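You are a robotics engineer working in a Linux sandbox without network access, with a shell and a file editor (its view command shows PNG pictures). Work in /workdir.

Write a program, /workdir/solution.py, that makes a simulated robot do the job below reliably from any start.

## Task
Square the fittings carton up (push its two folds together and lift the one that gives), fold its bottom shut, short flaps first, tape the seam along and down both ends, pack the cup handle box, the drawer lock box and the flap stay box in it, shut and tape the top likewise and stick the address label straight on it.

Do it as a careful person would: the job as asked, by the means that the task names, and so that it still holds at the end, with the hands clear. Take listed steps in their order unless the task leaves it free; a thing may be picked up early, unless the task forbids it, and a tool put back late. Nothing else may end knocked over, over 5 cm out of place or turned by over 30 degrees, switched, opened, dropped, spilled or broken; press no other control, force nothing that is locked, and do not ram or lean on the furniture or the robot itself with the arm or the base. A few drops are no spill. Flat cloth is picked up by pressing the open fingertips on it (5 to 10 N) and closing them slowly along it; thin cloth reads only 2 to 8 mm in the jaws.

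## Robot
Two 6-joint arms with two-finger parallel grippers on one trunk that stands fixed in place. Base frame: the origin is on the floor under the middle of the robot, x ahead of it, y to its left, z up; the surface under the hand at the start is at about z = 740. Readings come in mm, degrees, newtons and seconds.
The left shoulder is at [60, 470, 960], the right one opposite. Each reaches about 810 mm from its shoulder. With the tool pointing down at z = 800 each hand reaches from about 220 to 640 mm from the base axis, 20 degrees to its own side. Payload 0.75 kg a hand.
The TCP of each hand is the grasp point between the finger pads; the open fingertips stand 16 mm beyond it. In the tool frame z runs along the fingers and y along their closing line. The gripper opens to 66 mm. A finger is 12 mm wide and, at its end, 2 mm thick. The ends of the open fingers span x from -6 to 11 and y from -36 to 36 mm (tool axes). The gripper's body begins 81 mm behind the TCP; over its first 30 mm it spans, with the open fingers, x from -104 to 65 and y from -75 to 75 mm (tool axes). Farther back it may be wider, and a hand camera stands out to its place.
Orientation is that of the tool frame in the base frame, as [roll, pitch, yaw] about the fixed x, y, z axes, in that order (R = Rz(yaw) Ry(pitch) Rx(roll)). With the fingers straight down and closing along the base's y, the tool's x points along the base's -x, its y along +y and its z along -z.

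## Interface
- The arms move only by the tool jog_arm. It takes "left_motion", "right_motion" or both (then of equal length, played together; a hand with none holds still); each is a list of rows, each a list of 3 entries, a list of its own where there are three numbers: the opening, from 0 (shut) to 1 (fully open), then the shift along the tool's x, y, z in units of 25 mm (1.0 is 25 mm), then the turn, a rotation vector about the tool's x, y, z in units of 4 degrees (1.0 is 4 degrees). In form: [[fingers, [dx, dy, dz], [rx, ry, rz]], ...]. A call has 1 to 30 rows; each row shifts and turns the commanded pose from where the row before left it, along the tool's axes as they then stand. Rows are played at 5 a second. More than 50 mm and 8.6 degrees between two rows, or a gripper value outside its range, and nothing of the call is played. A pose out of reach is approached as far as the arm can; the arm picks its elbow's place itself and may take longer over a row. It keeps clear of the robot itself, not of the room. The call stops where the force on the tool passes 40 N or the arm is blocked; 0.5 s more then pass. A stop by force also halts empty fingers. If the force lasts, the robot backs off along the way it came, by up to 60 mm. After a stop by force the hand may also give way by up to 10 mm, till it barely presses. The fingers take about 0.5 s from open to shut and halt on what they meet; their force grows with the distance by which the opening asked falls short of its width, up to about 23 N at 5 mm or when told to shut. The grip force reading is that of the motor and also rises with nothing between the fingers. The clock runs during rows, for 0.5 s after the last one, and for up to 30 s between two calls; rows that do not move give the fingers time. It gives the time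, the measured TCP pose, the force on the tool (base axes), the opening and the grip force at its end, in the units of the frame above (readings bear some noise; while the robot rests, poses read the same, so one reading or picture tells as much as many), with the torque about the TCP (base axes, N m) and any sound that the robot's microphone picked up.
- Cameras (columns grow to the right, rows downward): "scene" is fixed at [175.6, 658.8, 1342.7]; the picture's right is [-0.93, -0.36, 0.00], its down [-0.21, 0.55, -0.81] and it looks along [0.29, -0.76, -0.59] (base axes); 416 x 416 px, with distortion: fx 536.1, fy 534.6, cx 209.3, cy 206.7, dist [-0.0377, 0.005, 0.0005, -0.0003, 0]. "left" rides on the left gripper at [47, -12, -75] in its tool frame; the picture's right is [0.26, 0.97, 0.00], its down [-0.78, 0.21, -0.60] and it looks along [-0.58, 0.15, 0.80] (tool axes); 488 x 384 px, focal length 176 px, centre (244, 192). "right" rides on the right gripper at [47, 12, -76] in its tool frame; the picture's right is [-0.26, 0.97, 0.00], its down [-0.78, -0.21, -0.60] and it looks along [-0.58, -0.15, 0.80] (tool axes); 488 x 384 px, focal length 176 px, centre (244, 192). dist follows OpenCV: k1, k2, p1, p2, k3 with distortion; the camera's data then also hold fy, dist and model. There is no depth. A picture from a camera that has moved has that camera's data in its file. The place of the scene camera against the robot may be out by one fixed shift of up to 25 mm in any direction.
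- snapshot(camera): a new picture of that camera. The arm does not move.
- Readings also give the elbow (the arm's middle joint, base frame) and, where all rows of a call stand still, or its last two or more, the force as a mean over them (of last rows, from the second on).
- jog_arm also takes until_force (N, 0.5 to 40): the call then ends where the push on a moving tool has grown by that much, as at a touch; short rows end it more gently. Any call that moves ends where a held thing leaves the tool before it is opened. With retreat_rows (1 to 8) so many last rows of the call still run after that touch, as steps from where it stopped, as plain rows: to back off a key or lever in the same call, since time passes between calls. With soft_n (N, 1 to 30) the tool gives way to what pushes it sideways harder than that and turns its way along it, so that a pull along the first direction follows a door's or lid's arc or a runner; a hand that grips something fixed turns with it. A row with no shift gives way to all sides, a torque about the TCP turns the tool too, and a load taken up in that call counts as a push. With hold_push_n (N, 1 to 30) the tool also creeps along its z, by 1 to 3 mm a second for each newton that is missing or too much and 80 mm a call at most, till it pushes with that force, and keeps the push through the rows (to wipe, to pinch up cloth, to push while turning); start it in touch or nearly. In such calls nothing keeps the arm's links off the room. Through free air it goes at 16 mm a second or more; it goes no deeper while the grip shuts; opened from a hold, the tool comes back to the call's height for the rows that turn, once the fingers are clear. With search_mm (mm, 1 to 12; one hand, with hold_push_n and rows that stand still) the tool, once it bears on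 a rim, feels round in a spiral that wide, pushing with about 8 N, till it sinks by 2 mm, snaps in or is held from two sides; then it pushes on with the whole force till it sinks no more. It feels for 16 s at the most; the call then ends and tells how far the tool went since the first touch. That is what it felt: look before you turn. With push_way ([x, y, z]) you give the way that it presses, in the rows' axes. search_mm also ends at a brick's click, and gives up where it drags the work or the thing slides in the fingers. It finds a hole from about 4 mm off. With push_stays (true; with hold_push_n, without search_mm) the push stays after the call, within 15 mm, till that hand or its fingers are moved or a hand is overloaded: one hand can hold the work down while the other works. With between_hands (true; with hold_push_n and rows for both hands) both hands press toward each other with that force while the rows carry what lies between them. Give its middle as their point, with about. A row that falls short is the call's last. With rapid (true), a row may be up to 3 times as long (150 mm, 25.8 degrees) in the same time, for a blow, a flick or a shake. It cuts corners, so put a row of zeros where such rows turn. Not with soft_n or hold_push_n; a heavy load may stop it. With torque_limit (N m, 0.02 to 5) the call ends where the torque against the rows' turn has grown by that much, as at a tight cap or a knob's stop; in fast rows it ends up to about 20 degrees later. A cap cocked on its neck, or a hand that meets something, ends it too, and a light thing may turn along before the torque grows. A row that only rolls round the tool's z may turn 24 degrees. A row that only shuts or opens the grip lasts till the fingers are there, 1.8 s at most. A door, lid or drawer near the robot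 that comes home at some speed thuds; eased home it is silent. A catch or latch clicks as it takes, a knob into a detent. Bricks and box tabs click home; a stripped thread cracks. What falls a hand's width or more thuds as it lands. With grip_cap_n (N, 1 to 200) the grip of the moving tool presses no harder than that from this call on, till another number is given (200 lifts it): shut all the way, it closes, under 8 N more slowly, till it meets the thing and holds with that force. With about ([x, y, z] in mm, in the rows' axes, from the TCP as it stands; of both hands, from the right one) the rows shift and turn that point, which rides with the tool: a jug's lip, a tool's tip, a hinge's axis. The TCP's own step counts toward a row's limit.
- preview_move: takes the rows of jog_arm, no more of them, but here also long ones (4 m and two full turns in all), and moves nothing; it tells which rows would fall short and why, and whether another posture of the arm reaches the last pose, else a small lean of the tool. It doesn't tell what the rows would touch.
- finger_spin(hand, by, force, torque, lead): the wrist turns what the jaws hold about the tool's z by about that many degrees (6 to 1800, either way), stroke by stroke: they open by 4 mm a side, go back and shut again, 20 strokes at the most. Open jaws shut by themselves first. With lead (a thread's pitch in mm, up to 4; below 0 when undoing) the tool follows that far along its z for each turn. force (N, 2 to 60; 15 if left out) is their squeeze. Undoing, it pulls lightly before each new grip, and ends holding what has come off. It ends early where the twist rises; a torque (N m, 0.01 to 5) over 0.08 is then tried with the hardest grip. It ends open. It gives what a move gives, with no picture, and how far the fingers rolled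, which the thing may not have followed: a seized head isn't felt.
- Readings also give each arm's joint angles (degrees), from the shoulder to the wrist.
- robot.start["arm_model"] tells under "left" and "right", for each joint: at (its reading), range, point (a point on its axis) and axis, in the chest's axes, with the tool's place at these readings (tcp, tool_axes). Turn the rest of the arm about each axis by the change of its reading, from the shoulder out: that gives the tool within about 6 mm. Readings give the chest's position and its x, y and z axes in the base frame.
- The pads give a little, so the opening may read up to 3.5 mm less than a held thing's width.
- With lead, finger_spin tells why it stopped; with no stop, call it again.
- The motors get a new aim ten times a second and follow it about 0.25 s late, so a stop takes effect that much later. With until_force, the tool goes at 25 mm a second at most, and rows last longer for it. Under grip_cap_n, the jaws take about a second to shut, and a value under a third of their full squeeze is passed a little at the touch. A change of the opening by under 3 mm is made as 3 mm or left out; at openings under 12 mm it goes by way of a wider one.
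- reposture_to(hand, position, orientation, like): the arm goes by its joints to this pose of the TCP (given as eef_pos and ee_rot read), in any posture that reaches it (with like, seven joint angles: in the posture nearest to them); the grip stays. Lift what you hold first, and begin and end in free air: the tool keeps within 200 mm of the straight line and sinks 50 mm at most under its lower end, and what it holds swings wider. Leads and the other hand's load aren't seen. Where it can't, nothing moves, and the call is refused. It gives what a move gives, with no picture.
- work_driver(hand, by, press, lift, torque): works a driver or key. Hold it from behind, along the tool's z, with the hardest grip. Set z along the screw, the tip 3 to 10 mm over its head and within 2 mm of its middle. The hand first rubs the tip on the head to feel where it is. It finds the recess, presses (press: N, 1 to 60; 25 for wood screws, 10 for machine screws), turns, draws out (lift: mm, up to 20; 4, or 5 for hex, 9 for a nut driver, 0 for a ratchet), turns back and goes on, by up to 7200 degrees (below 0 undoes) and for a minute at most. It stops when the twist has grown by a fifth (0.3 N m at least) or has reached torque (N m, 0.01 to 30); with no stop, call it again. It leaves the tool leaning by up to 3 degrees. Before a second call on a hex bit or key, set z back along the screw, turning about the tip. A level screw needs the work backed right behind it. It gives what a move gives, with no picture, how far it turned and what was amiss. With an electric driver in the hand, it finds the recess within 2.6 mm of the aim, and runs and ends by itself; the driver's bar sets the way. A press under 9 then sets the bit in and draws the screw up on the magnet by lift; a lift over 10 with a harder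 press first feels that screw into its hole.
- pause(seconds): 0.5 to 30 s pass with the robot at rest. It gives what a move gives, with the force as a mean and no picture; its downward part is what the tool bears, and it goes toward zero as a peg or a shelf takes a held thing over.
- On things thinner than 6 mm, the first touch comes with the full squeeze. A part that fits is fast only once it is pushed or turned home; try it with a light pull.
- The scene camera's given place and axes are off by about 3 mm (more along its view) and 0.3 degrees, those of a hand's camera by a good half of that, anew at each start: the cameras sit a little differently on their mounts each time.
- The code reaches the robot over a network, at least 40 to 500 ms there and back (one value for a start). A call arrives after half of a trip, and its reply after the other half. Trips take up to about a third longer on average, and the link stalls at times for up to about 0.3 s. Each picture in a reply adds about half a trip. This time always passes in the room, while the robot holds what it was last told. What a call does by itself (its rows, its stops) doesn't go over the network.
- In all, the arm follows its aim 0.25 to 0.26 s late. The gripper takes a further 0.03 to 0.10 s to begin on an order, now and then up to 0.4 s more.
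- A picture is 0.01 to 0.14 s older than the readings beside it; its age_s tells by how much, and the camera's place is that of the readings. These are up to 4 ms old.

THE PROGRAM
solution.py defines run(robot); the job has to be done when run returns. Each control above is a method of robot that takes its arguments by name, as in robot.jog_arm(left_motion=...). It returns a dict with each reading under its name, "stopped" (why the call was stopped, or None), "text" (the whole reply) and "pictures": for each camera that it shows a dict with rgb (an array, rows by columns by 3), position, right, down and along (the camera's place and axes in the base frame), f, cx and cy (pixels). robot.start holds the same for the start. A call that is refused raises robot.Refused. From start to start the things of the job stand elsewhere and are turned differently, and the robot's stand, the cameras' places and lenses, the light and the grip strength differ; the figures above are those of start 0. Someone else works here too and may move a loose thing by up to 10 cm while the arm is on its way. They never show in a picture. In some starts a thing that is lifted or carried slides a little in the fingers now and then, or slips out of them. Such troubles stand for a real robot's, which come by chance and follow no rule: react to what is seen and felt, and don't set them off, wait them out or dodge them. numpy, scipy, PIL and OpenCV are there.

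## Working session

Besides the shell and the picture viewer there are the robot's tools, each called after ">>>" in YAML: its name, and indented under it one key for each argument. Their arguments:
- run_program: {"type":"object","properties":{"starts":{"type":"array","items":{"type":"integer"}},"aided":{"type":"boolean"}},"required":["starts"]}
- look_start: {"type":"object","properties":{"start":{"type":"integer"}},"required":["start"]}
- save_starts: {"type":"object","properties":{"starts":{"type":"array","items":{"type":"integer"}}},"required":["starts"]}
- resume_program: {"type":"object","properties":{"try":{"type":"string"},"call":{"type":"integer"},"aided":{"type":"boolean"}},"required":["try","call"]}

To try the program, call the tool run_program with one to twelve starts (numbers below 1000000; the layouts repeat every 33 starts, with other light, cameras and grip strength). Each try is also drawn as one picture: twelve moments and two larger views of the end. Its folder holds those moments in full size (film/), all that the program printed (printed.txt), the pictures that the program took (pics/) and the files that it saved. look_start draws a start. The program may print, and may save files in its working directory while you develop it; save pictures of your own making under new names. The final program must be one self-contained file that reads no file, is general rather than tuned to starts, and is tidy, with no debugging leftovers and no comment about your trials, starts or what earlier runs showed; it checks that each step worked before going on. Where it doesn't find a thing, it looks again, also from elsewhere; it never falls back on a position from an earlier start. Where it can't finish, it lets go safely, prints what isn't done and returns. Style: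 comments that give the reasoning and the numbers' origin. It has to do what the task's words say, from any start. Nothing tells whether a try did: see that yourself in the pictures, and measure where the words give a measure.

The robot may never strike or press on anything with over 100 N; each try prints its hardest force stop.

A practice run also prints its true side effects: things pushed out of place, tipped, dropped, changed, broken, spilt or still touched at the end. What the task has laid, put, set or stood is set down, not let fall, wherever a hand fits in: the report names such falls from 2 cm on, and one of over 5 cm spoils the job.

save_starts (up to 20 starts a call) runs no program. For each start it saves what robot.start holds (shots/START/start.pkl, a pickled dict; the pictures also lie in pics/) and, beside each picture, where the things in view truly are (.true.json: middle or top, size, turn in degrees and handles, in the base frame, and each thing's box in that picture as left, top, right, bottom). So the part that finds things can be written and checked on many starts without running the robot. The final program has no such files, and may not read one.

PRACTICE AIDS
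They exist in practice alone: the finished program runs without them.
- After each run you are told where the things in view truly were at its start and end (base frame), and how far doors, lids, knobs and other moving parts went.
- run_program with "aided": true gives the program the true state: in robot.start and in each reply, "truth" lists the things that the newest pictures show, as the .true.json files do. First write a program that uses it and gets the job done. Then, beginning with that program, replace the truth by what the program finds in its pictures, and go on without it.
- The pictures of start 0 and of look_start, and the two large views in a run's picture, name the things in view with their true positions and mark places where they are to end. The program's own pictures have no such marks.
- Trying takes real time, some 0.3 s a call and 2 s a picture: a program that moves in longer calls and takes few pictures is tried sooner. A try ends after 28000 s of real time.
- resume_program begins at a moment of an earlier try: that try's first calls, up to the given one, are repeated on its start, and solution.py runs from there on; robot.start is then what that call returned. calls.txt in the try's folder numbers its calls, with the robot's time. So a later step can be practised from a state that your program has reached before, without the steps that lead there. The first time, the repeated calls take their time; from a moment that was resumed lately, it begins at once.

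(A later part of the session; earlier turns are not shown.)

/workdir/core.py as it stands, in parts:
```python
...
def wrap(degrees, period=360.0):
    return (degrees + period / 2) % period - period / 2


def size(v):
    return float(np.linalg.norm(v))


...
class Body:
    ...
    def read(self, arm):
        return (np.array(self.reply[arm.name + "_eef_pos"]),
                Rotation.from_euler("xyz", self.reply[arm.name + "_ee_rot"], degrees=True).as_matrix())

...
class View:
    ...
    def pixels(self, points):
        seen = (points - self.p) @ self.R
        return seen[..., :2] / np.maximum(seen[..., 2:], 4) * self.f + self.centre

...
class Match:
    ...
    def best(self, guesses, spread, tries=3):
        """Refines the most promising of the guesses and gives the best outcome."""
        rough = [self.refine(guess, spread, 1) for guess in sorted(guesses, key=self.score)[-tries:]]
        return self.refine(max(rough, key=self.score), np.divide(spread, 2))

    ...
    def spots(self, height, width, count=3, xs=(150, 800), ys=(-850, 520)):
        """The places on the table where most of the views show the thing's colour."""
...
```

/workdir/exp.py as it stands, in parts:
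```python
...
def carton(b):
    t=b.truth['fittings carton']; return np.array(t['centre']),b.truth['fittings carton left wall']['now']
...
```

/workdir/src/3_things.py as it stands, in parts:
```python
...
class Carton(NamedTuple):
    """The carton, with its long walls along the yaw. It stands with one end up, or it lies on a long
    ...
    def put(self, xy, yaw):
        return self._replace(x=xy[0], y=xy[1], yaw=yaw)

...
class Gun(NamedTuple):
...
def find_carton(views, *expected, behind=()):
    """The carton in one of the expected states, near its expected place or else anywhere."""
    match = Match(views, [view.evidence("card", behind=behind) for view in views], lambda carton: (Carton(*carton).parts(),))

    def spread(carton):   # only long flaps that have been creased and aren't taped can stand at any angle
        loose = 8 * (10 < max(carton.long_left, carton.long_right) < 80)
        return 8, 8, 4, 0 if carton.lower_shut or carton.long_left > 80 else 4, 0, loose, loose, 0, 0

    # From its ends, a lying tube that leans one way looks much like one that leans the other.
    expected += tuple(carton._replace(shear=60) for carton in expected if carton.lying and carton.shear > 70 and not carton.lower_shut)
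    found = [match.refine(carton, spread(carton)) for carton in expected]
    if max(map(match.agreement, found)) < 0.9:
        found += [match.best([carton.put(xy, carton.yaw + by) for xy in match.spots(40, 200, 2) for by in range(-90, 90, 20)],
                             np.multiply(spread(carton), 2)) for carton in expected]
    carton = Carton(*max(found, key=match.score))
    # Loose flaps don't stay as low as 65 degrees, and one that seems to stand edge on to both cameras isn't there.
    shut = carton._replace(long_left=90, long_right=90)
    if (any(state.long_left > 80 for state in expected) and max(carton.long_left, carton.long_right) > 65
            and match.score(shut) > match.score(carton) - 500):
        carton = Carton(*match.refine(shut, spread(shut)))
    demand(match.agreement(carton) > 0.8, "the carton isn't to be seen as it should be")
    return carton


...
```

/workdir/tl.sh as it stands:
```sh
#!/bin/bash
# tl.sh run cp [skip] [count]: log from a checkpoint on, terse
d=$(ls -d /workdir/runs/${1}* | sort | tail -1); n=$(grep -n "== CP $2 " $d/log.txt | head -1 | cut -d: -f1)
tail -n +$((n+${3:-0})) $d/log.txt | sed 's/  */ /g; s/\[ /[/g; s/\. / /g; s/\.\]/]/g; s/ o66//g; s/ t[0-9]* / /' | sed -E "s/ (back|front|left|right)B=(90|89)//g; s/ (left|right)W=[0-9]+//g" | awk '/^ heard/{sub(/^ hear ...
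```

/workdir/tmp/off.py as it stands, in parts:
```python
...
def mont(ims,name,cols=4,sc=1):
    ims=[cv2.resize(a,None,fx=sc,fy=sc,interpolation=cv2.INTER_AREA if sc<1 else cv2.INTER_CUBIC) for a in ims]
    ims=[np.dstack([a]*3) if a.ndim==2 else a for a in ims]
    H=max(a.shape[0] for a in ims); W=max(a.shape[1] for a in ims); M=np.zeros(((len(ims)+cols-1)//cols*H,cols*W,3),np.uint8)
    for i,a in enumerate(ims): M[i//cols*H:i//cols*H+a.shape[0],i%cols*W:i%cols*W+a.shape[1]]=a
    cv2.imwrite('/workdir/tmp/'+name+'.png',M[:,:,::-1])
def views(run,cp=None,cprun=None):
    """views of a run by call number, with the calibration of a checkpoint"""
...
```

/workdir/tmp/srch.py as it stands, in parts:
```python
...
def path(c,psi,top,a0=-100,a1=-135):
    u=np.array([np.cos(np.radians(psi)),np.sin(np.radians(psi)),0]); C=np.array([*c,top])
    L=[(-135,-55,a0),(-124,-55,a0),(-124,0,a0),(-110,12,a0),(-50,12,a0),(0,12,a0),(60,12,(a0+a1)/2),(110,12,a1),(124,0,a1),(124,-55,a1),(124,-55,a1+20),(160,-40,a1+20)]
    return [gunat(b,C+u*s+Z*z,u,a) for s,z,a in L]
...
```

```bash
cd /workdir && sed -n '/^class Match/,$p' src/2_sight.py; sed -n '60,140p' src/3_things.py
```

```text
class Match:
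    """Lays the outline of a model, shape(numbers) -> (parts, covers), over the evidence in some views."""

    def __init__(self, views, layers, shape, weights=None):
        self.views, self.layers, self.shape, self.weights = views, layers, shape, weights or [1] * len(views)

    def score(self, numbers):
        model = self.shape(numbers)
        return sum(weight * float(np.vdot(layer, view.outline(*model))) for view, layer, weight in zip(self.views, self.layers, self.weights))

    def refine(self, guess, spread, rounds=2):
        """Climbs from the guess. Numbers with no spread stay; those that the views leave open keep near the guess."""
        guess, free = np.array(guess, float), np.diag(spread)[np.nonzero(spread)]
        x = np.zeros(len(free))
        for reach in (1, 0.4, 0.2)[:rounds]:
            x = minimize(lambda x: x @ x - self.score(guess + x @ free), x, method="Nelder-Mead",
                         options=dict(initial_simplex=x + reach * np.vstack([0 * x, np.eye(len(x))]), xatol=0.03, fatol=3)).x
        return guess + x @ free

    def best(self, guesses, spread, tries=3):
        """Refines the most promising of the guesses and gives the best outcome."""
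        rough = [self.refine(guess, spread, 1) for guess in sorted(guesses, key=self.score)[-tries:]]
        return self.refine(max(rough, key=self.score), np.divide(spread, 2))

    def agreement(self, numbers):
        """From 0 to 1: the pixels that agree, against those that disagree within or close round the outline."""
        agree, disagree = 0, 150
        for view, layer in zip(self.views, self.layers):
            inside = view.outline(*self.shape(numbers))
            rim = grown(inside, 6) - inside
            agree += np.sum(layer * inside > 0.5)
            disagree += np.sum(layer * inside < -0.5) + np.sum(layer * rim > 0.5)
        return agree / (agree + disagree)

    def spots(self, height, width, count=3, xs=(150, 800), ys=(-850, 520)):
        """The places on the table where most of the views show the thing's colour."""
        grid = level_grid(xs, ys, TABLE + height)
        votes = sum(view.sample(np.maximum(layer, -0.5), grid) for view, layer in zip(self.views, self.layers))
        votes, found = cv2.GaussianBlur(np.maximum(votes, 0), (0, 0), width / 20), []
        for _ in range(count):
            found.append(grid.reshape(-1, 3)[votes.argmax(), :2])
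            votes[np.linalg.norm(grid[..., :2] - found[-1], axis=-1) < width] = -1
        return found


def carton_parts(shear, upper, lower):
    """Walls and flaps round the z axis, the long walls along x. Shear is the angle at the first fold:
    0 flat, 90 square. upper and lower tell how far the short flaps and each long one are folded."""
    slant = SHORT * heading(180 - shear)
    folds = np.array([X * LONG, X * LONG + slant, slant, 0 * X]) - (X * LONG + slant) / 2
    parts = [folds]   # what is seen through the tube takes on its colour, so it counts as closed
    for k in range(4):
        a, b = folds[k], folds[(k + 1) % 4]
        along = unit(b - a)
        out, hinge = np.array([along[1], -along[0], 0]), HINGE_LONG if k % 2 else HINGE_SHORT
        middle, length = (a + b) / 2 + 1.5 * out, size(b - a)
        parts.append(middle + CORNERS @ [along * (length + 3), out * 3, Z * 2 * hinge])
        for up, angles in ((Z, upper), (-Z, lower)):
            angle = angles[(0, 1, 0, 2)[k]]
            way, face = up * cos(angle) - out * sin(angle), out * cos(angle) + up * sin(angle)
            parts.append(middle + up * hinge + way * FLAP / 2 + CORNERS @ [along * (length - 4), face * 3, way * FLAP])
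    return parts


class Carton(NamedTuple):
    """The carton, with its long walls along the yaw. It stands with one end up, or it lies on a long
    wall: then `upper` is the end that points away from the robot when the yaw is 90."""
    x: float
    y: float
    yaw: float
    shear: float = 90.0
    short: float = 0.0        # how far the upper flaps are folded
    long_left: float = 0.0
    long_right: float = 0.0
    lying: float = 0.0
    lower_shut: float = 0.0

    @property
    def u(self):
        return heading(self.yaw)

    @property
    def n(self):
        return heading(self.yaw - 90)

    @property
    def middle(self):
        """The middle of the walls."""
        if self.lying:
            return point(self, TABLE + 3.5 + SHORT / 2 * sin(self.shear))
        return point(self, TABLE + (52.5 if self.lower_shut else 126.0))

    @property
    def top(self):
        """The middle of the upper end, once that is shut."""
        return self.middle + Z * (HINGE_LONG + 3.5)

    def block(self):
        """What it takes up of the room, flaps and all."""
        corners = (np.concatenate(self.parts()) - point(self, TABLE)) @ turn(Z, self.yaw)
        return Block(*self[:3], *2 * np.abs(corners[:, :2]).max(0), corners[:, 2].max())

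    def parts(self):
        R = np.column_stack([self.u, Z, self.n]) if self.lying else turn(Z, self.yaw)
        return placed(carton_parts(self.shear, self[4:7], SHUT if self.lower_shut else STRAIGHT), self.middle, R)

    def put(self, xy, yaw):
        return self._replace(x=xy[0], y=xy[1], yaw=yaw)

    def towards(self, goal, share):
        x, y, yaw = np.add(self[:3], np.subtract(goal[:3], self[:3]) * share)
        return self.put((x, y), yaw)


# The tape gun in its own axes: from the handle's middle, x to the head, y to the side of the roll.
GUN = [CORNERS * (124, 20, 30) + (5, 0, 0), RING * (52, 52, 48) + (133, 26.5, 0)]
ROLLER = np.array([236.0, -32.5, 0])
LOOSE_END = np.array([(x, y, z) for x, y in ((170, 55), (244, -24), (236, -44)) for z in (-24, 24)])   # from the roll to the roller
SIDE_PLATE = np.array([(56, -17, -28), (56, 40, -28), (160, 42, -28), (240, -26, -28)])
# It lies flat with the roll on its left, but a fall may leave it on any other face of its hull. For each: the turn
# about the handle, the height of the handle's middle, its rise towards the head, and where the hand has room on it.
FLAT, ROLL_UP, FACE_DOWN, HEAD_UP, HANDLE_UP = range(5)
LIES = {FLAT: (0, 29, 0, 35), ROLL_UP: (90, 17, 7, 15), FACE_DOWN: (180, 21, 4, 35), HEAD_UP: (270, 32, 21, 10), HANDLE_UP: (270, 172, -50, 10)}
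```

```bash
cd /workdir && cat > tmp/e4.py <<'E'
from tmp.sub import sub
sub('src/3_things.py',
('''    if max(map(match.agreement, found)) < 0.9:
        found += [match.best([carton.put(xy, carton.yaw + by) for xy in match.spots(40, 200, 2) for by in range(-90, 90, 20)],
                             np.multiply(spread(carton), 2)) for carton in expected]
''','''    for carton in expected * (max(map(match.agreement, found)) < 0.9):
        seen = Carton(*match.best([carton.put(xy, carton.yaw + by) for xy in match.spots(40, 200, 2) for by in range(-90, 90, 20)],
                                  np.multiply(spread(carton), 2)))
        found.append(seen.put(seen, carton.yaw + wrap(seen.yaw - carton.yaw, 180)))   # half a turn doesn't show
'''))
E
python3 -m tmp.e4; cat tmp/tp3.py; grep "tape_seen" runs/115_*/log.txt | cut -c1-120; W=170 ./tl.sh 115_start191 567 45 42
```

```text
import sys,re; sys.path.insert(0,'/workdir/tmp')
from off import *
# tp3.py run... : both legs and the seam after each tape step, one strip a line (each half from the camera on its side)
ims=[]
for r in sys.argv[1:]:
  for d in sorted(glob.glob(f'/workdir/runs/{r}*')):
    run=d.split('/')[-1]; st=re.findall(r'== CP (\d+) .*\n((?:(?!==).*\n)*)(?:== STEP (\w+))?',open(d+'/log.txt').read())
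    for cp,txt,step in st:
        if 'tape_seen' not in txt: continue
        cp=int(cp); job,V=views(run,cp); vs=[V[n] for n in sorted(V) if n>cp][:2]; c=find_carton(vs,*job.guesses); parts=[]
        for side in (-1,1):
            v=max(vs,key=lambda v:(v.p-c.top)@c.u*side); s=np.arange(0,215,1.)+(side<0)*-215; b=np.arange(-40,40,1.)
            along=np.clip(s,-113,113); down=np.abs(s-along); g=c.top+along[None,:,None]*c.u-down[None,:,None]*Z+b[:,None,None]*c.n
            im=cv2.remap(v.rgb,v.pixels(g).astype(np.float32),None,cv2.INTER_CUBIC).astype(np.float32)
            w=(down>0); im[:,w]*=min(2.2,im[:,~w].mean()/max(np.percentile(im[:,w].mean(2),70),20)); parts.append(np.clip(im,0,255).astype(np.uint8))
        im=np.hstack(parts); im[::6,[102,328]]=255; im[:4,[52,378]]=255; im[:, :2]=255; im[-1]=0
        cv2.putText(im,f'{run[:3]}{run[-3:]} {cp} {np.round(tape_seen(vs,c),1)}',(110,11),0,.4,(255,255,255),1); ims.append(im)
mont(ims,'a',3)
runs/115_start190/log.txt:   tape_seen [1. 1. 1.] agree 0.93 true [415.0, -646.0, 769.0] 17.0 0
runs/115_start190/log.txt:   tape_seen [1. 1. 1.] agree 0.93 true [415.0, -646.0, 769.0] 17.0 0
runs/115_start191/log.txt:   tape_seen [1. 1. 1.] agree 0.97 true [402.0, -707.0, 769.0] 24.0 0
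runs/115_start191/log.txt:   tape_seen [1. 1. 1.] agree 0.97 true [402.0, -707.0, 769.0] 24.0 0
runs/115_start191/log.txt:   tape_seen [1. 1. 1.] agree 0.97 true [386.0, -658.0, 769.0] 14.0 0
runs/115_start191/log.txt:   tape_seen [1. 1. 1.] agree 0.97 true [386.0, -658.0, 769.0] 14.0 0
runs/115_start192/log.txt:   tape_seen [1. 1. 1.] agree 0.98 true [407.0, -648.0, 769.0] 16.0 0
runs/115_start192/log.txt:   tape_seen [1. 1. 1.] agree 0.98 true [407.0, -648.0, 769.0] 16.0 0
runs/115_start192/log.txt:   tape_seen [1. 1. 1.] agree 0.98 true [412.0, -644.0, 769.0] 15.0 0
runs/115_start192/log.txt:   tape_seen [1. 1. 1.] agree 0.98 true [412.0, -644.0, 769.0] 15.0 0
runs/115_start193/log.txt:   tape_seen [1. 1. 1.] agree 0.98 true [419.0, -643.0, 769.0] 14.0 0
runs/115_start193/log.txt:   tape_seen [1. 1. 1.] agree 0.98 true [419.0, -643.0, 769.0] 14.0 0
runs/115_start193/log.txt:   tape_seen [1. 1. 1.] agree 0.99 true [420.0, -640.0, 769.0] 14.0 0
runs/115_start193/log.txt:   tape_seen [1. 1. 1.] agree 0.99 true [420.0, -640.0, 769.0] 14.0 0
runs/115_start194/log.txt:   tape_seen [1. 1. 1.] agree 0.95 true [411.0, -646.0, 769.0] 15.0 0
runs/115_start194/log.txt:   tape_seen [1. 1. 1.] agree 0.95 true [411.0, -646.0, 769.0] 15.0 0
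runs/115_start194/log.txt:   tape_seen [1. 1. 1.] agree 0.96 true [415.0, -646.0, 769.0] 16.0 0
runs/115_start194/log.txt:   tape_seen [1. 1. 1.] agree 0.96 true [415.0, -646.0, 769.0] 16.0 0
runs/115_start195/log.txt:   tape_seen [1. 1. 1.] agree 0.98 true [416.0, -651.0, 769.0] 17.0 0
runs/115_start195/log.txt:   tape_seen [1. 1. 1.] agree 0.98 true [416.0, -651.0, 769.0] 17.0 0
runs/115_start195/log.txt:   tape_seen [1. 1. 1.] agree 0.98 true [419.0, -653.0, 769.0] 18.0 0
runs/115_start195/log.txt:   tape_seen [1. 1. 1.] agree 0.98 true [419.0, -653.0, 769.0] 18.0 0
runs/115_start203/log.txt:   tape_seen [1. 1. 1.] agree 0.98 true [424.0, -640.0, 769.0] 17.0 0
runs/115_start203/log.txt:   tape_seen [1. 1. 1.] agree 0.98 true [424.0, -640.0, 769.0] 17.0 0
runs/115_start203/log.txt:   tape_seen [1. 1. 1.] agree 0.98 true [425.0, -635.0, 769.0] 18.0 0
runs/115_start203/log.txt:   tape_seen [1. 1. 1.] agree 0.98 true [425.0, -635.0, 769.0] 18.0 0
runs/115_start217/log.txt:   tape_seen [1. 1. 1.] agree 0.98 true [417.0, -644.0, 769.0] 17.0 0
runs/115_start217/log.txt:   tape_seen [1. 1. 1.] agree 0.98 true [417.0, -644.0, 769.0] 17.0 0
runs/115_start217/log.txt:   tape_seen [1. 1. 1.] agree 0.98 true [419.0, -641.0, 769.0] 18.0 0
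runs/115_start217/log.txt:   tape_seen [1. 1. 1.] agree 0.98 true [419.0, -641.0, 769.0] 18.0 0
#614 r [489 -217 1015] e[-4 -2 -7] F[5 -3 -6] o23 <snaprip>
#615 r [489 -216 1037] e[-4 -2 -6] F[6 -4 -7] o23 <rip>
#616 r [488 -215 1037] e[-3 -3 -6] F[7 -4 -6] o23
#617 r [473 -202 1057] e[2 0 2] F[4 1 9] o22 <rip>
#618 r [470 -205 1060] e[1 1 0] F[4 1 6] o22
#619 r [422 -164 1060] e[1 -2 -1] F[4 0 7] o22 <riprip>
#620 l [385 -96 872] e[0 2 -2] F[-3 3 1] o0
#621 l [385 -96 850] e[0 -2 4] F[-1 0 19] o0
#622 r [342 -97 1062] e[3 -3 -1] F[0 -2 5] o22 <rip>
#623 r [298 -60 1062] e[-8 -1 -7] F[-1 -1 -5] o22 <rip>
#624 r [300 -58 1055] e[-15 1 -12] F[-1 1 -2] o22
#625 r [300 -58 1043] e[-13 3 -8] F[-1 1 6] o22 <snap>
#626 r [300 -58 1035] e[-9 8 -1] F[-1 3 11] o22
#628 r [167 54 977] e[-6 -2 -9] F[0 0 -3] o22
#629 r [172 51 977] e[3 -12 -9] F[-3 8 -5] o22 <rip>
#630 r [181 46 977] e[3 -12 -8] F[-4 6 -5] o23
#631 r [188 39 977] e[-1 -8 -8] F[-4 8 -5] o23 <rip>
#632 r [192 36 977] e[-2 -6 -9] F[-4 8 -6] o24
#633 r [194 35 977] e[-3 -6 -9] F[-4 7 -5] o24
#634 r [194 35 962] e[-2 -8 -6] F[-4 3 -2] o24
#635 r [197 33 962] e[-4 -7 -9] F[-4 6 -4] o24
#636 r [197 33 945] e[-3 -8 -6] F[-4 3 -2] o24 <snap>
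#637 l [385 -96 1010] e[-2 0 -3] F[0 0 -1] o0
#638 l [310 330 1000] e[-1 2 1] F[3 -1 1]
#640 r [537 -261 1085] e[0 -2 -2] F[-4 0 -5] o22
 find_grasp [23.2 0 -19.3] [0 -9.9 -0 ] agree 0.93 handle [523 -279 1103] true [518.0, -294.0, 1111.0] 115.0 91
#643 r [474 -632 973] e[0 0 -2] F[-4 2 -6] o22
#644 r [435 -643 751] e[-2 3 -2] F[-1 2 4] o22
#645 r [435 -643 751] e[0 2 -1] F[-1 2 2]
#646 r [469 -633 861] e[1 0 -1] F[0 0 -2]
== HITCH Hitch('the roller has lost the carton')
#647 l [308 334 1001] e[-2 1 -3] F[1 -1 0]
#648 r [470 -634 860] e[0 1 1] F[0 0 -1]
#649 l [308 333 1066] e[0 1 -4] F[1 0 -1]
#650 r [453 -638 922] e[-2 2 -7] F[0 0 -2]
#651 l [310 330 1000] e[-2 2 -5] F[0 0 2]
#652 r [453 -638 1010] e[-2 1 -6] F[0 0 -2]
#653 r [310 -450 1000] e[-2 0 -3] F[3 0 1]
== CP 653 t1162
#654 l [282 -64 948] e[-1 1 -10] F[-1 3 0] | r [451 -233 948] e[-2 -2 -7] F[-4 -2 1]
 find_carton [494.7 -232.1 150.5 90 88 90 90 0 1 ] agree 0.95 in[490 -250 748] -35 backT=90 backW=91 frontT=90 leftT=92
#657 l [390 -127 925] e[0 2 -13] F[-1 4 1] | r [554 -336 948] e[-2 -3 -8] F[-7 1 0]
```

```bash
cd /workdir && python3 tmp/tp3.py 115 110 2>&1 | tail -3; python3 -c "
from PIL import Image; print(Image.open('/workdir/tmp/a.png').size)"; W=170 ./tl.sh 115_start191 567 0 46 | tail -24
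```

```text
(1290, 960)
#591 r [497 -627 1040] e[-1 -2 1] F[-5 2 -2]
#593 r [469 -633 861] e[-4 2 -6] F[1 -1 2]
#594 r [435 -643 786] e[-3 2 -5] F[0 1 2]
#595 r [435 -643 786] e[-3 2 -5] F[0 0 1]
#596 r [435 -643 751] e[0 0 0] F[-2 1 2]
#597 r [435 -643 751] e[2 -1 1] F[-1 1 1] o22
#598 r [488 -628 927] e[0 3 -3] F[-5 1 -2] o22
#600 r [467 -432 994] e[-4 1 -1] F[-3 1 -4] o22
#601 l [305 -97 912] e[-2 3 -10] F[-1 4 0]
#602 r [533 -266 982] e[-5 1 -1] F[-3 -1 -5] o22
#603 r [508 -244 982] e[-5 1 -3] F[4 1 -4] o22
 still_there 1.0 agree 0.94 [2.8 -4.7 2.1]
 find_grasp [37 0 -23.3] [0 -0.7 -0 ] agree 0.91 handle [490 -261 1016] true [487.0, -272.0, 1013.0] 134.0 90
#606 r [512 -240 987] e[1 -1 3] F[-3 -1 -6] o22
#607 r [512 -240 987] e[2 -1 4] F[-3 -1 -5] o22
#608 l [305 -97 856] e[-1 4 -4] F[-2 7 20] o65
#609 r [499 -229 987] e[-8 4 -5] F[7 -1 -5] o23 <rip>
#610 r [493 -223 987] e[-6 0 -5] F[8 -2 -4] o23
#611 r [489 -220 987] e[-3 -3 -5] F[9 -3 -5] o23
#612 r [489 -220 999] e[-4 -1 -6] F[7 -3 -6] o23 <rip>
#613 r [489 -217 999] e[-3 -3 -5] F[6 -4 -7] o23
#614 r [489 -217 1015] e[-4 -2 -7] F[5 -3 -6] o23 <snaprip>
#615 r [489 -216 1037] e[-4 -2 -6] F[6 -4 -7] o23 <rip>
#616 r [488 -215 1037] e[-3 -3 -6] F[7 -4 -6] o23
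```

View /workdir/tmp/a.png

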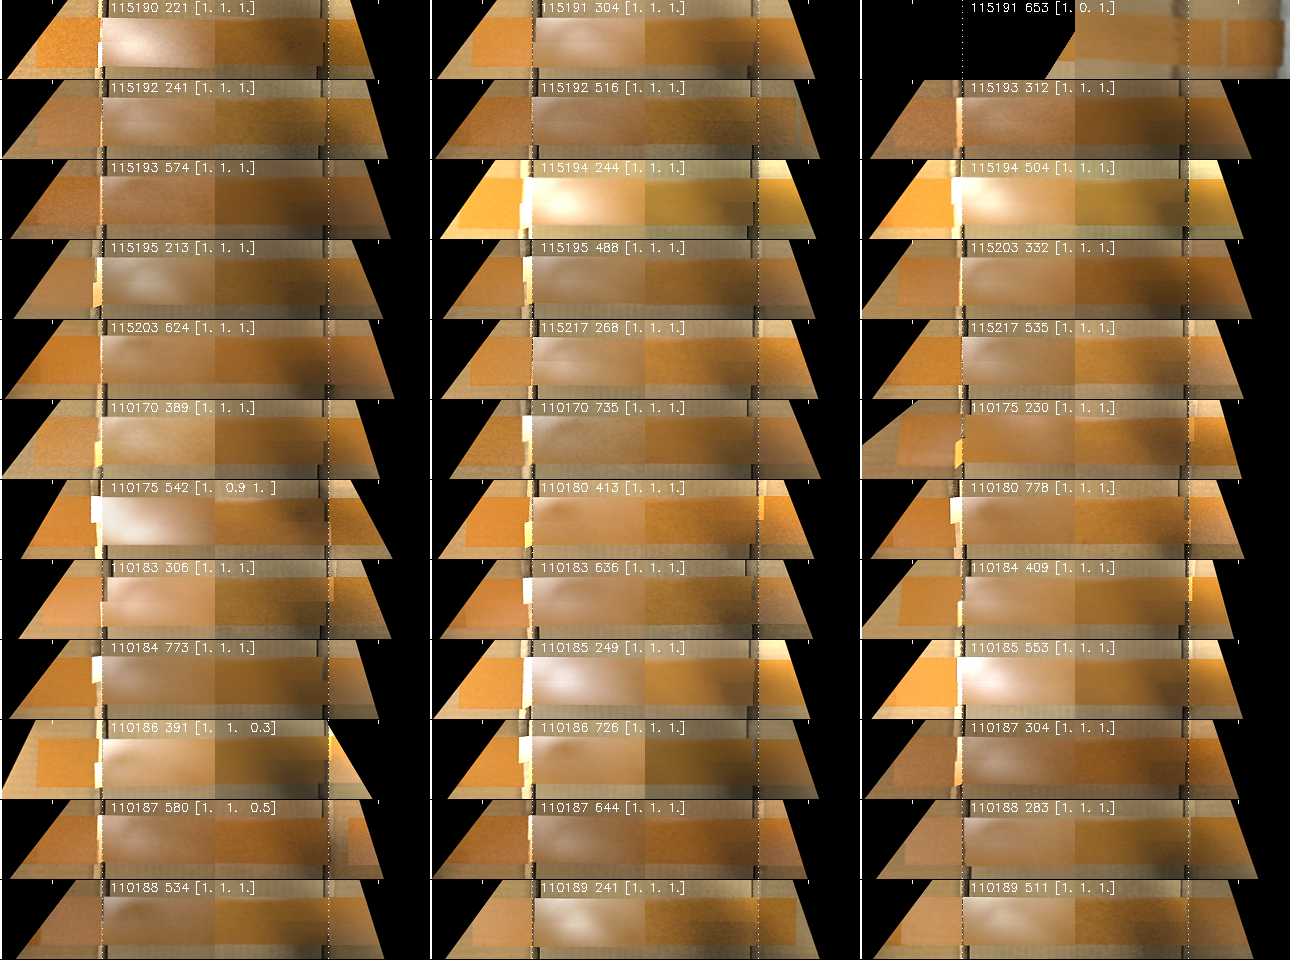

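```bash
cd /workdir && cat > tmp/sn.py <<'E'
import sys,re,glob
for r in sys.argv[1:]:
  for d in sorted(glob.glob(f'/workdir/runs/{r}*')):
    txt=open(d+'/log.txt').read(); out=[]
    for m in re.finditer(r'== STEP tape\n((?:(?!== CP).*\n)*)',txt):
        L=m[1].split('\n'); s=''; pend=''
        for l in L:
            if l.startswith(' heard') or l.startswith('   heard'): pend=l
            elif l.startswith('#'):
                if 'snap' in pend: s+=' %sx%d@%s'%(l.split()[0],pend.count('snap'),re.search(r'r \[([^\]]*)\]',l)[1].split()[-1] if 'r [' in l else '?')
                pend=''
            elif 'HITCH' in l: s+=' !'+l[15:40]
        if s: out.append(s)
    print(d[-12:],'|'.join(out))
E
python3 tmp/sn.py 107 109 110 115 | cut -c1-260; grep -m3 heard runs/115_start191/log.txt
```

```text
107_start147  !'the thing has left the f| #345x1@1071| #600x1@994 #618x1@997
107_start163  #280x1@1072| #532x1@998 #551x1@1000
107_start170  #391x1@1073
107_start173  #284x1@1073| #553x1@1000 #573x1@1002
107_start174 
107_start175  !"the right hand can't rea| !'the thing has left the f| #349x1@1076| #407x1@1077| #464x1@1077
109_start170  #429x1@1107 #439x1@1072| #498x1@1072| #757x1@997 #770x1@1031 #779x3@999
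109_start174  !'the tape gun has slid to| #323x1@1154 !"the roller won't go roun| #392x1@1069| #667x1@993 #686x1@942 #687x1@996
109_start175  !"the tape doesn't come of| !'the carton has been move| !"the tape doesn't come of| !'the carton has been move| !"the tape doesn't come of| !'the carton has been move| !'the thing has left the f| !'the carton has been move
109_start176  #258x1@1071| #495x1@997 #511x1@944 #512x1@999
109_start177  #231x1@1074| #477x1@999 #496x1@945 #497x1@1001
109_start178  #220x1@1072| #477x1@998 #495x3@1000
109_start179  #266x1@1072| #516x1@998 #528x1@1037 #538x1@1000
109_start180 
109_start181  #266x1@1072 !'the thing has left the f| #534x1@997 #554x3@1000
109_start182  #233x1@1070| #480x1@994 #500x1@942 #502x1@997
110_start170  #381x1@1072| !'the thing has left the f| #709x1@996 #726x1@943 #727x1@998
110_start175  #222x1@1075| #508x1@1001 #526x1@946 #528x1@1003 !'the thing has left the f
110_start180  #405x1@1072| #753x1@996 #769x1@943 #770x1@999
110_start183  #298x1@1072| #602x1@997 #621x1@943 #622x1@999 !'the thing has left the f
110_start184  !'the thing has left the f| #401x1@1071| !'the tape gun has slid to| !'the thing has left the f| #750x1@1010 #764x1@942 #765x1@997
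110_start185  #232x1@1111 #241x1@1073| #528x1@1012 #544x1@943 #545x1@999
110_start186  !'the thing has left the f| !'stopped in row 6 (left h| #381x1@1073 !'the thing has left the f| #698x1@996 #718x1@999
110_start187  !'the thing has left the f| #296x1@1074| #545x1@987 #548x1@999 #560x1@1034 #572x2@1001| #614x1@987 #616x1@999 #633x1@1002 !'the thing has left the f
110_start188  #275x1@1073| #508x1@998 #525x1@944 #526x1@1000
110_start189  #232x1@1017| #483x1@999 #501x1@944 #503x1@1001
115_start190  #213x1@1070
115_start191  #291x1@1074 !'the thing has left the f| #614x1@1015 #625x1@1043 #636x1@945 !'the roller has lost the 
115_start192  #233x1@1072| #485x1@997 #507x1@944
115_start193  #292x1@1107 #304x1@1072| #547x1@996 #566x3@998
115_start194  #236x1@1071| #476x1@994 #496x3@997
115_start195  #205x1@1072| #463x1@998 #480x2@1000
115_start203  #324x1@1070| #599x1@996 #615x1@943 #616x1@998
115_start217  #260x1@1072| #509x1@997 #526x1@944 #527x1@1000
   heard rip
   heard rip
   heard rip
```

```bash
cd /workdir && ls tmp/*leaf* 2>/dev/null; cat > tmp/lf.py <<'E'
import sys; sys.path.insert(0,'/workdir/tmp')
from off import *
best=[]
for run in ('115_start195','115_start203','115_start191'):
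    job,V=views(run)
    for n,v in V.items():
        t=v.truth.get('leaflet')
        if t is None or n>60: continue
        c=np.array(t['centre']); px=v.pixels(c[None])[0]
        if 120<px[0]<370 and 90<px[1]<290: best.append((size(c-v.p),run,n,v,t))
best.sort(key=lambda b:b[0]); print([(round(b[0]),b[1],b[2]) for b in best[:5]]); print(best[0][4])
mont([b[3].rgb for b in best[:1]],'a',1,2.2)
E
python3 tmp/lf.py
```

```text
[(343, '115_start203', 11), (352, '115_start203', 2), (388, '115_start191', 11), (458, '115_start195', 36), (464, '115_start203', 14)]
{'name': 'leaflet', 'centre': [689.0, -205.0, 873.0], 'size': [420.0, 193.0, 265.0], 'yaw': -91.0, 'tilt': 0, 'foot_top_z': [740.0, 1005.0]}
```

View /workdir/tmp/a.png

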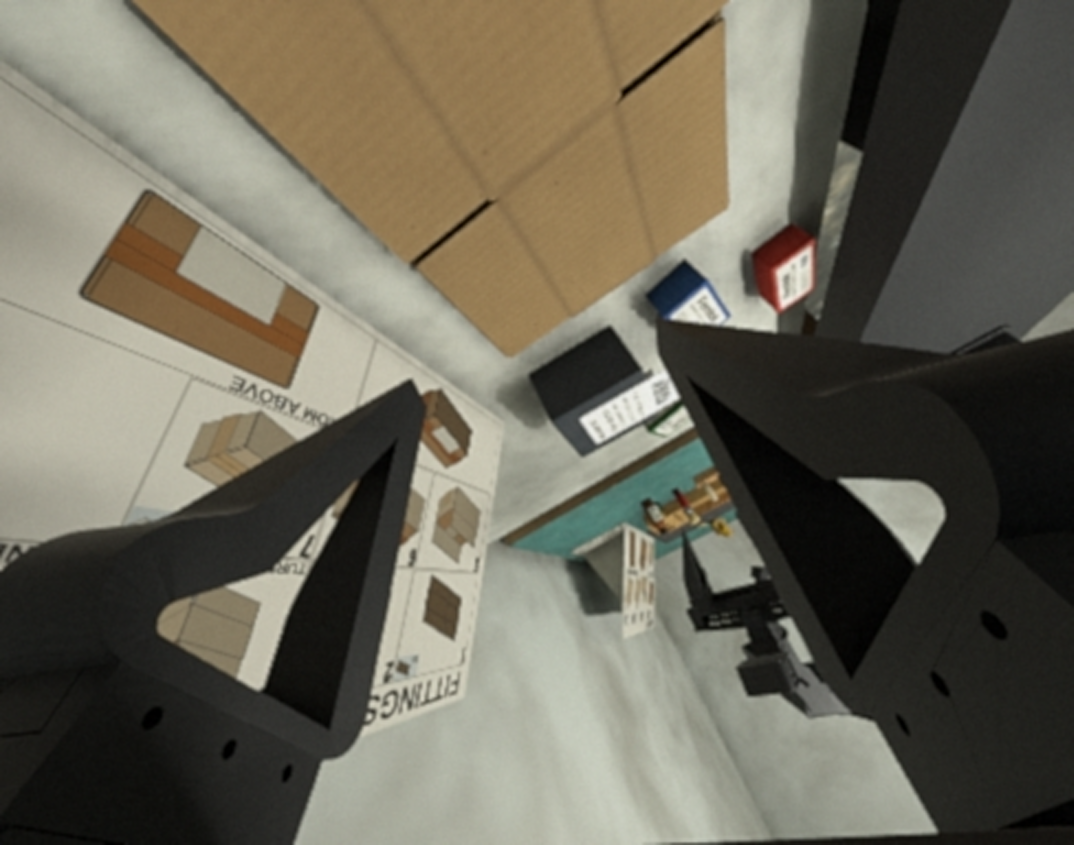

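```bash
cd /workdir && f(){ n=$(grep -n "^#$2 " runs/$1/log.txt | cut -d: -f1); sed -n "$((n-7)),$((n+8))p" runs/$1/log.txt | sed 's/  */ /g; s/\[ /[/g; s/\. / /g; s/\.\]/]/g; s/ t[0-9]* / /' | cut -c1-100; echo; }; f 115_start193 292; f 110_start185 232; f 109_start179 528;  cat tmp/rl.py
```

```text
 heard rip
#288 r [322 -84 1130] e[1 -1 -2] F[0 -2 3] o22
#289 r [322 -85 1129] e[3 1 0] F[2 2 10] o22
 heard rip
#290 r [278 -48 1129] e[-8 2 -8] F[-1 -1 -3] o22
#291 r [280 -46 1121] e[-14 0 -14] F[-1 1 -2] o22
 heard snap
#292 r [280 -46 1107] e[-9 5 -6] F[-1 2 9] o22
#293 r [280 -46 1102] e[-7 7 0] F[-1 2 12] o22
#295 r [149 66 1049] e[-5 1 -8] F[0 -1 -4] o22
#296 r [154 62 1049] e[6 -8 -6] F[-4 9 -5] o22
 heard rip
#297 r [161 56 1049] e[0 -5 -8] F[-5 10 -4] o22
#298 r [164 53 1049] e[-2 -5 -8] F[-5 9 -4] o22
#299 r [165 52 1049] e[-2 -4 -8] F[-5 10 -4] o22
 heard rip

#228 l [370 -81 924] e[2 -2 1] F[0 0 18] o0
 heard rip, rip
#229 r [325 -85 1129] e[0 -3 -1] F[0 -2 2] o22
 heard rip
#230 r [281 -49 1129] e[-7 3 -5] F[0 0 -3] o22
#231 r [281 -49 1124] e[-15 1 -13] F[-1 2 -2] o22
 heard snap
#232 r [281 -49 1111] e[-12 4 -9] F[-1 4 6] o22
#233 r [281 -49 1102] e[-10 7 0] F[-2 2 10] o22
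#235 r [148 61 1049] e[-6 1 -6] F[0 0 -3] o22
 heard rip
#236 r [152 57 1049] e[5 -7 -4] F[-4 8 -4] o22
#237 r [158 52 1049] e[0 -5 -5] F[-5 8 -4] o22
#238 r [161 50 1049] e[-2 -4 -5] F[-5 8 -4] o22
 heard rip
#239 r [161 50 1034] e[-1 -4 -2] F[-4 2 -3] o22

#524 l [375 -78 850] e[4 1 -1] F[0 0 16] o0
 heard rip, rip
#525 r [328 -84 1055] e[0 1 0] F[0 -1 4] o22
 heard rip
#526 r [283 -49 1055] e[-9 3 -7] F[-1 1 -1] o22
#527 r [284 -47 1048] e[-15 2 -10] F[-2 0 -2] o22
 heard snap
#528 r [284 -47 1037] e[-13 3 -8] F[-2 2 5] o22
#529 r [284 -47 1029] e[-10 8 -1] F[-2 1 10] o22
#531 r [151 63 976] e[-8 4 -6] F[0 1 -3] o22
#532 r [155 59 976] e[4 -6 -6] F[-4 8 -6] o22
 heard rip
#533 r [161 55 976] e[-1 -4 -5] F[-4 7 -4] o22
#534 r [162 54 976] e[-2 -4 -6] F[-4 8 -6] o22
 heard rip
#535 r [162 54 961] e[-1 -4 -2] F[-3 3 -2] o22

import sys,re; sys.path.insert(0,'/workdir/tmp')
from off import *
# rl.py run... : true roller place (along, below top) and gun angle, per call, for each tape step; from the station given on
def track(d,frm=-60):
    log=open(d+'/log.txt').read(); L=dev.load(d)
    for m in re.finditer(r'== CP (\d+) .*\n(?:(?!==).*\n)*== STEP tape\n((?:(?!== CP).*\n)*)',log):
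        cp=int(m.group(1)); ns=[int(x) for x in re.findall(r'^#(\d+) ',m.group(2),re.M)]
        if not ns or 'rip' not in m.group(2): continue
        out=[]; C=None; on=False; gf=0
        for n,name,k,r in L:
            T={t['name']:t for t in r.get('truth') or []}
            for key in T:
                if key=='fittings carton inside' or key=='fittings carton' and not C: pass
            if 'fittings carton' in T: C=(np.array(T['fittings carton']['centre']),T['fittings carton']['yaw'],54)
            elif 'fittings carton inside' in T: t=T['fittings carton inside']; C=(np.array(t['top']),t['yaw'],8 if t['top'][2]>800 else 98)
            if not cp<n<=ns[-1] or name!='jog_arm' or 'red tape gun' not in T or 'right_motion' not in k: continue
            g=T['red tape gun']; u=heading(140+wrap(C[1]-140,180)); h=np.array(g['handles'][0]); dd=np.array(g['centre'])-h
            if h[2]<880: continue
            a=np.degrees(np.arctan2(dd[2],dd@u))+11; a=wrap(a+120)-120
            ru=(h-C[0])@u+236*cos(a)-32.5*sin(a); rz=h[2]+236*sin(a)+32.5*cos(a)-C[0][2]-C[2]
            if ru>frm and not on and rz<40: on=True
            if on:
                out.append(f"{ru:.0f},{rz:.0f},{-a:.0f}"+'r'*r.get('heard','').count('rip')+'S'*('snap' in r.get('heard',''))); gf=max(gf,r['right_gripper_force'])
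                if ru<-100 and len(out)>3 and rz>30: break
        print(d.split('/')[-1][:3]+d[-3:],cp,f'g{gf:.0f}',' '.join(out))
for r in sys.argv[2:]:
    for d in sorted(glob.glob(f'/workdir/runs/{r}*')): track(d,float(sys.argv[1]))
```

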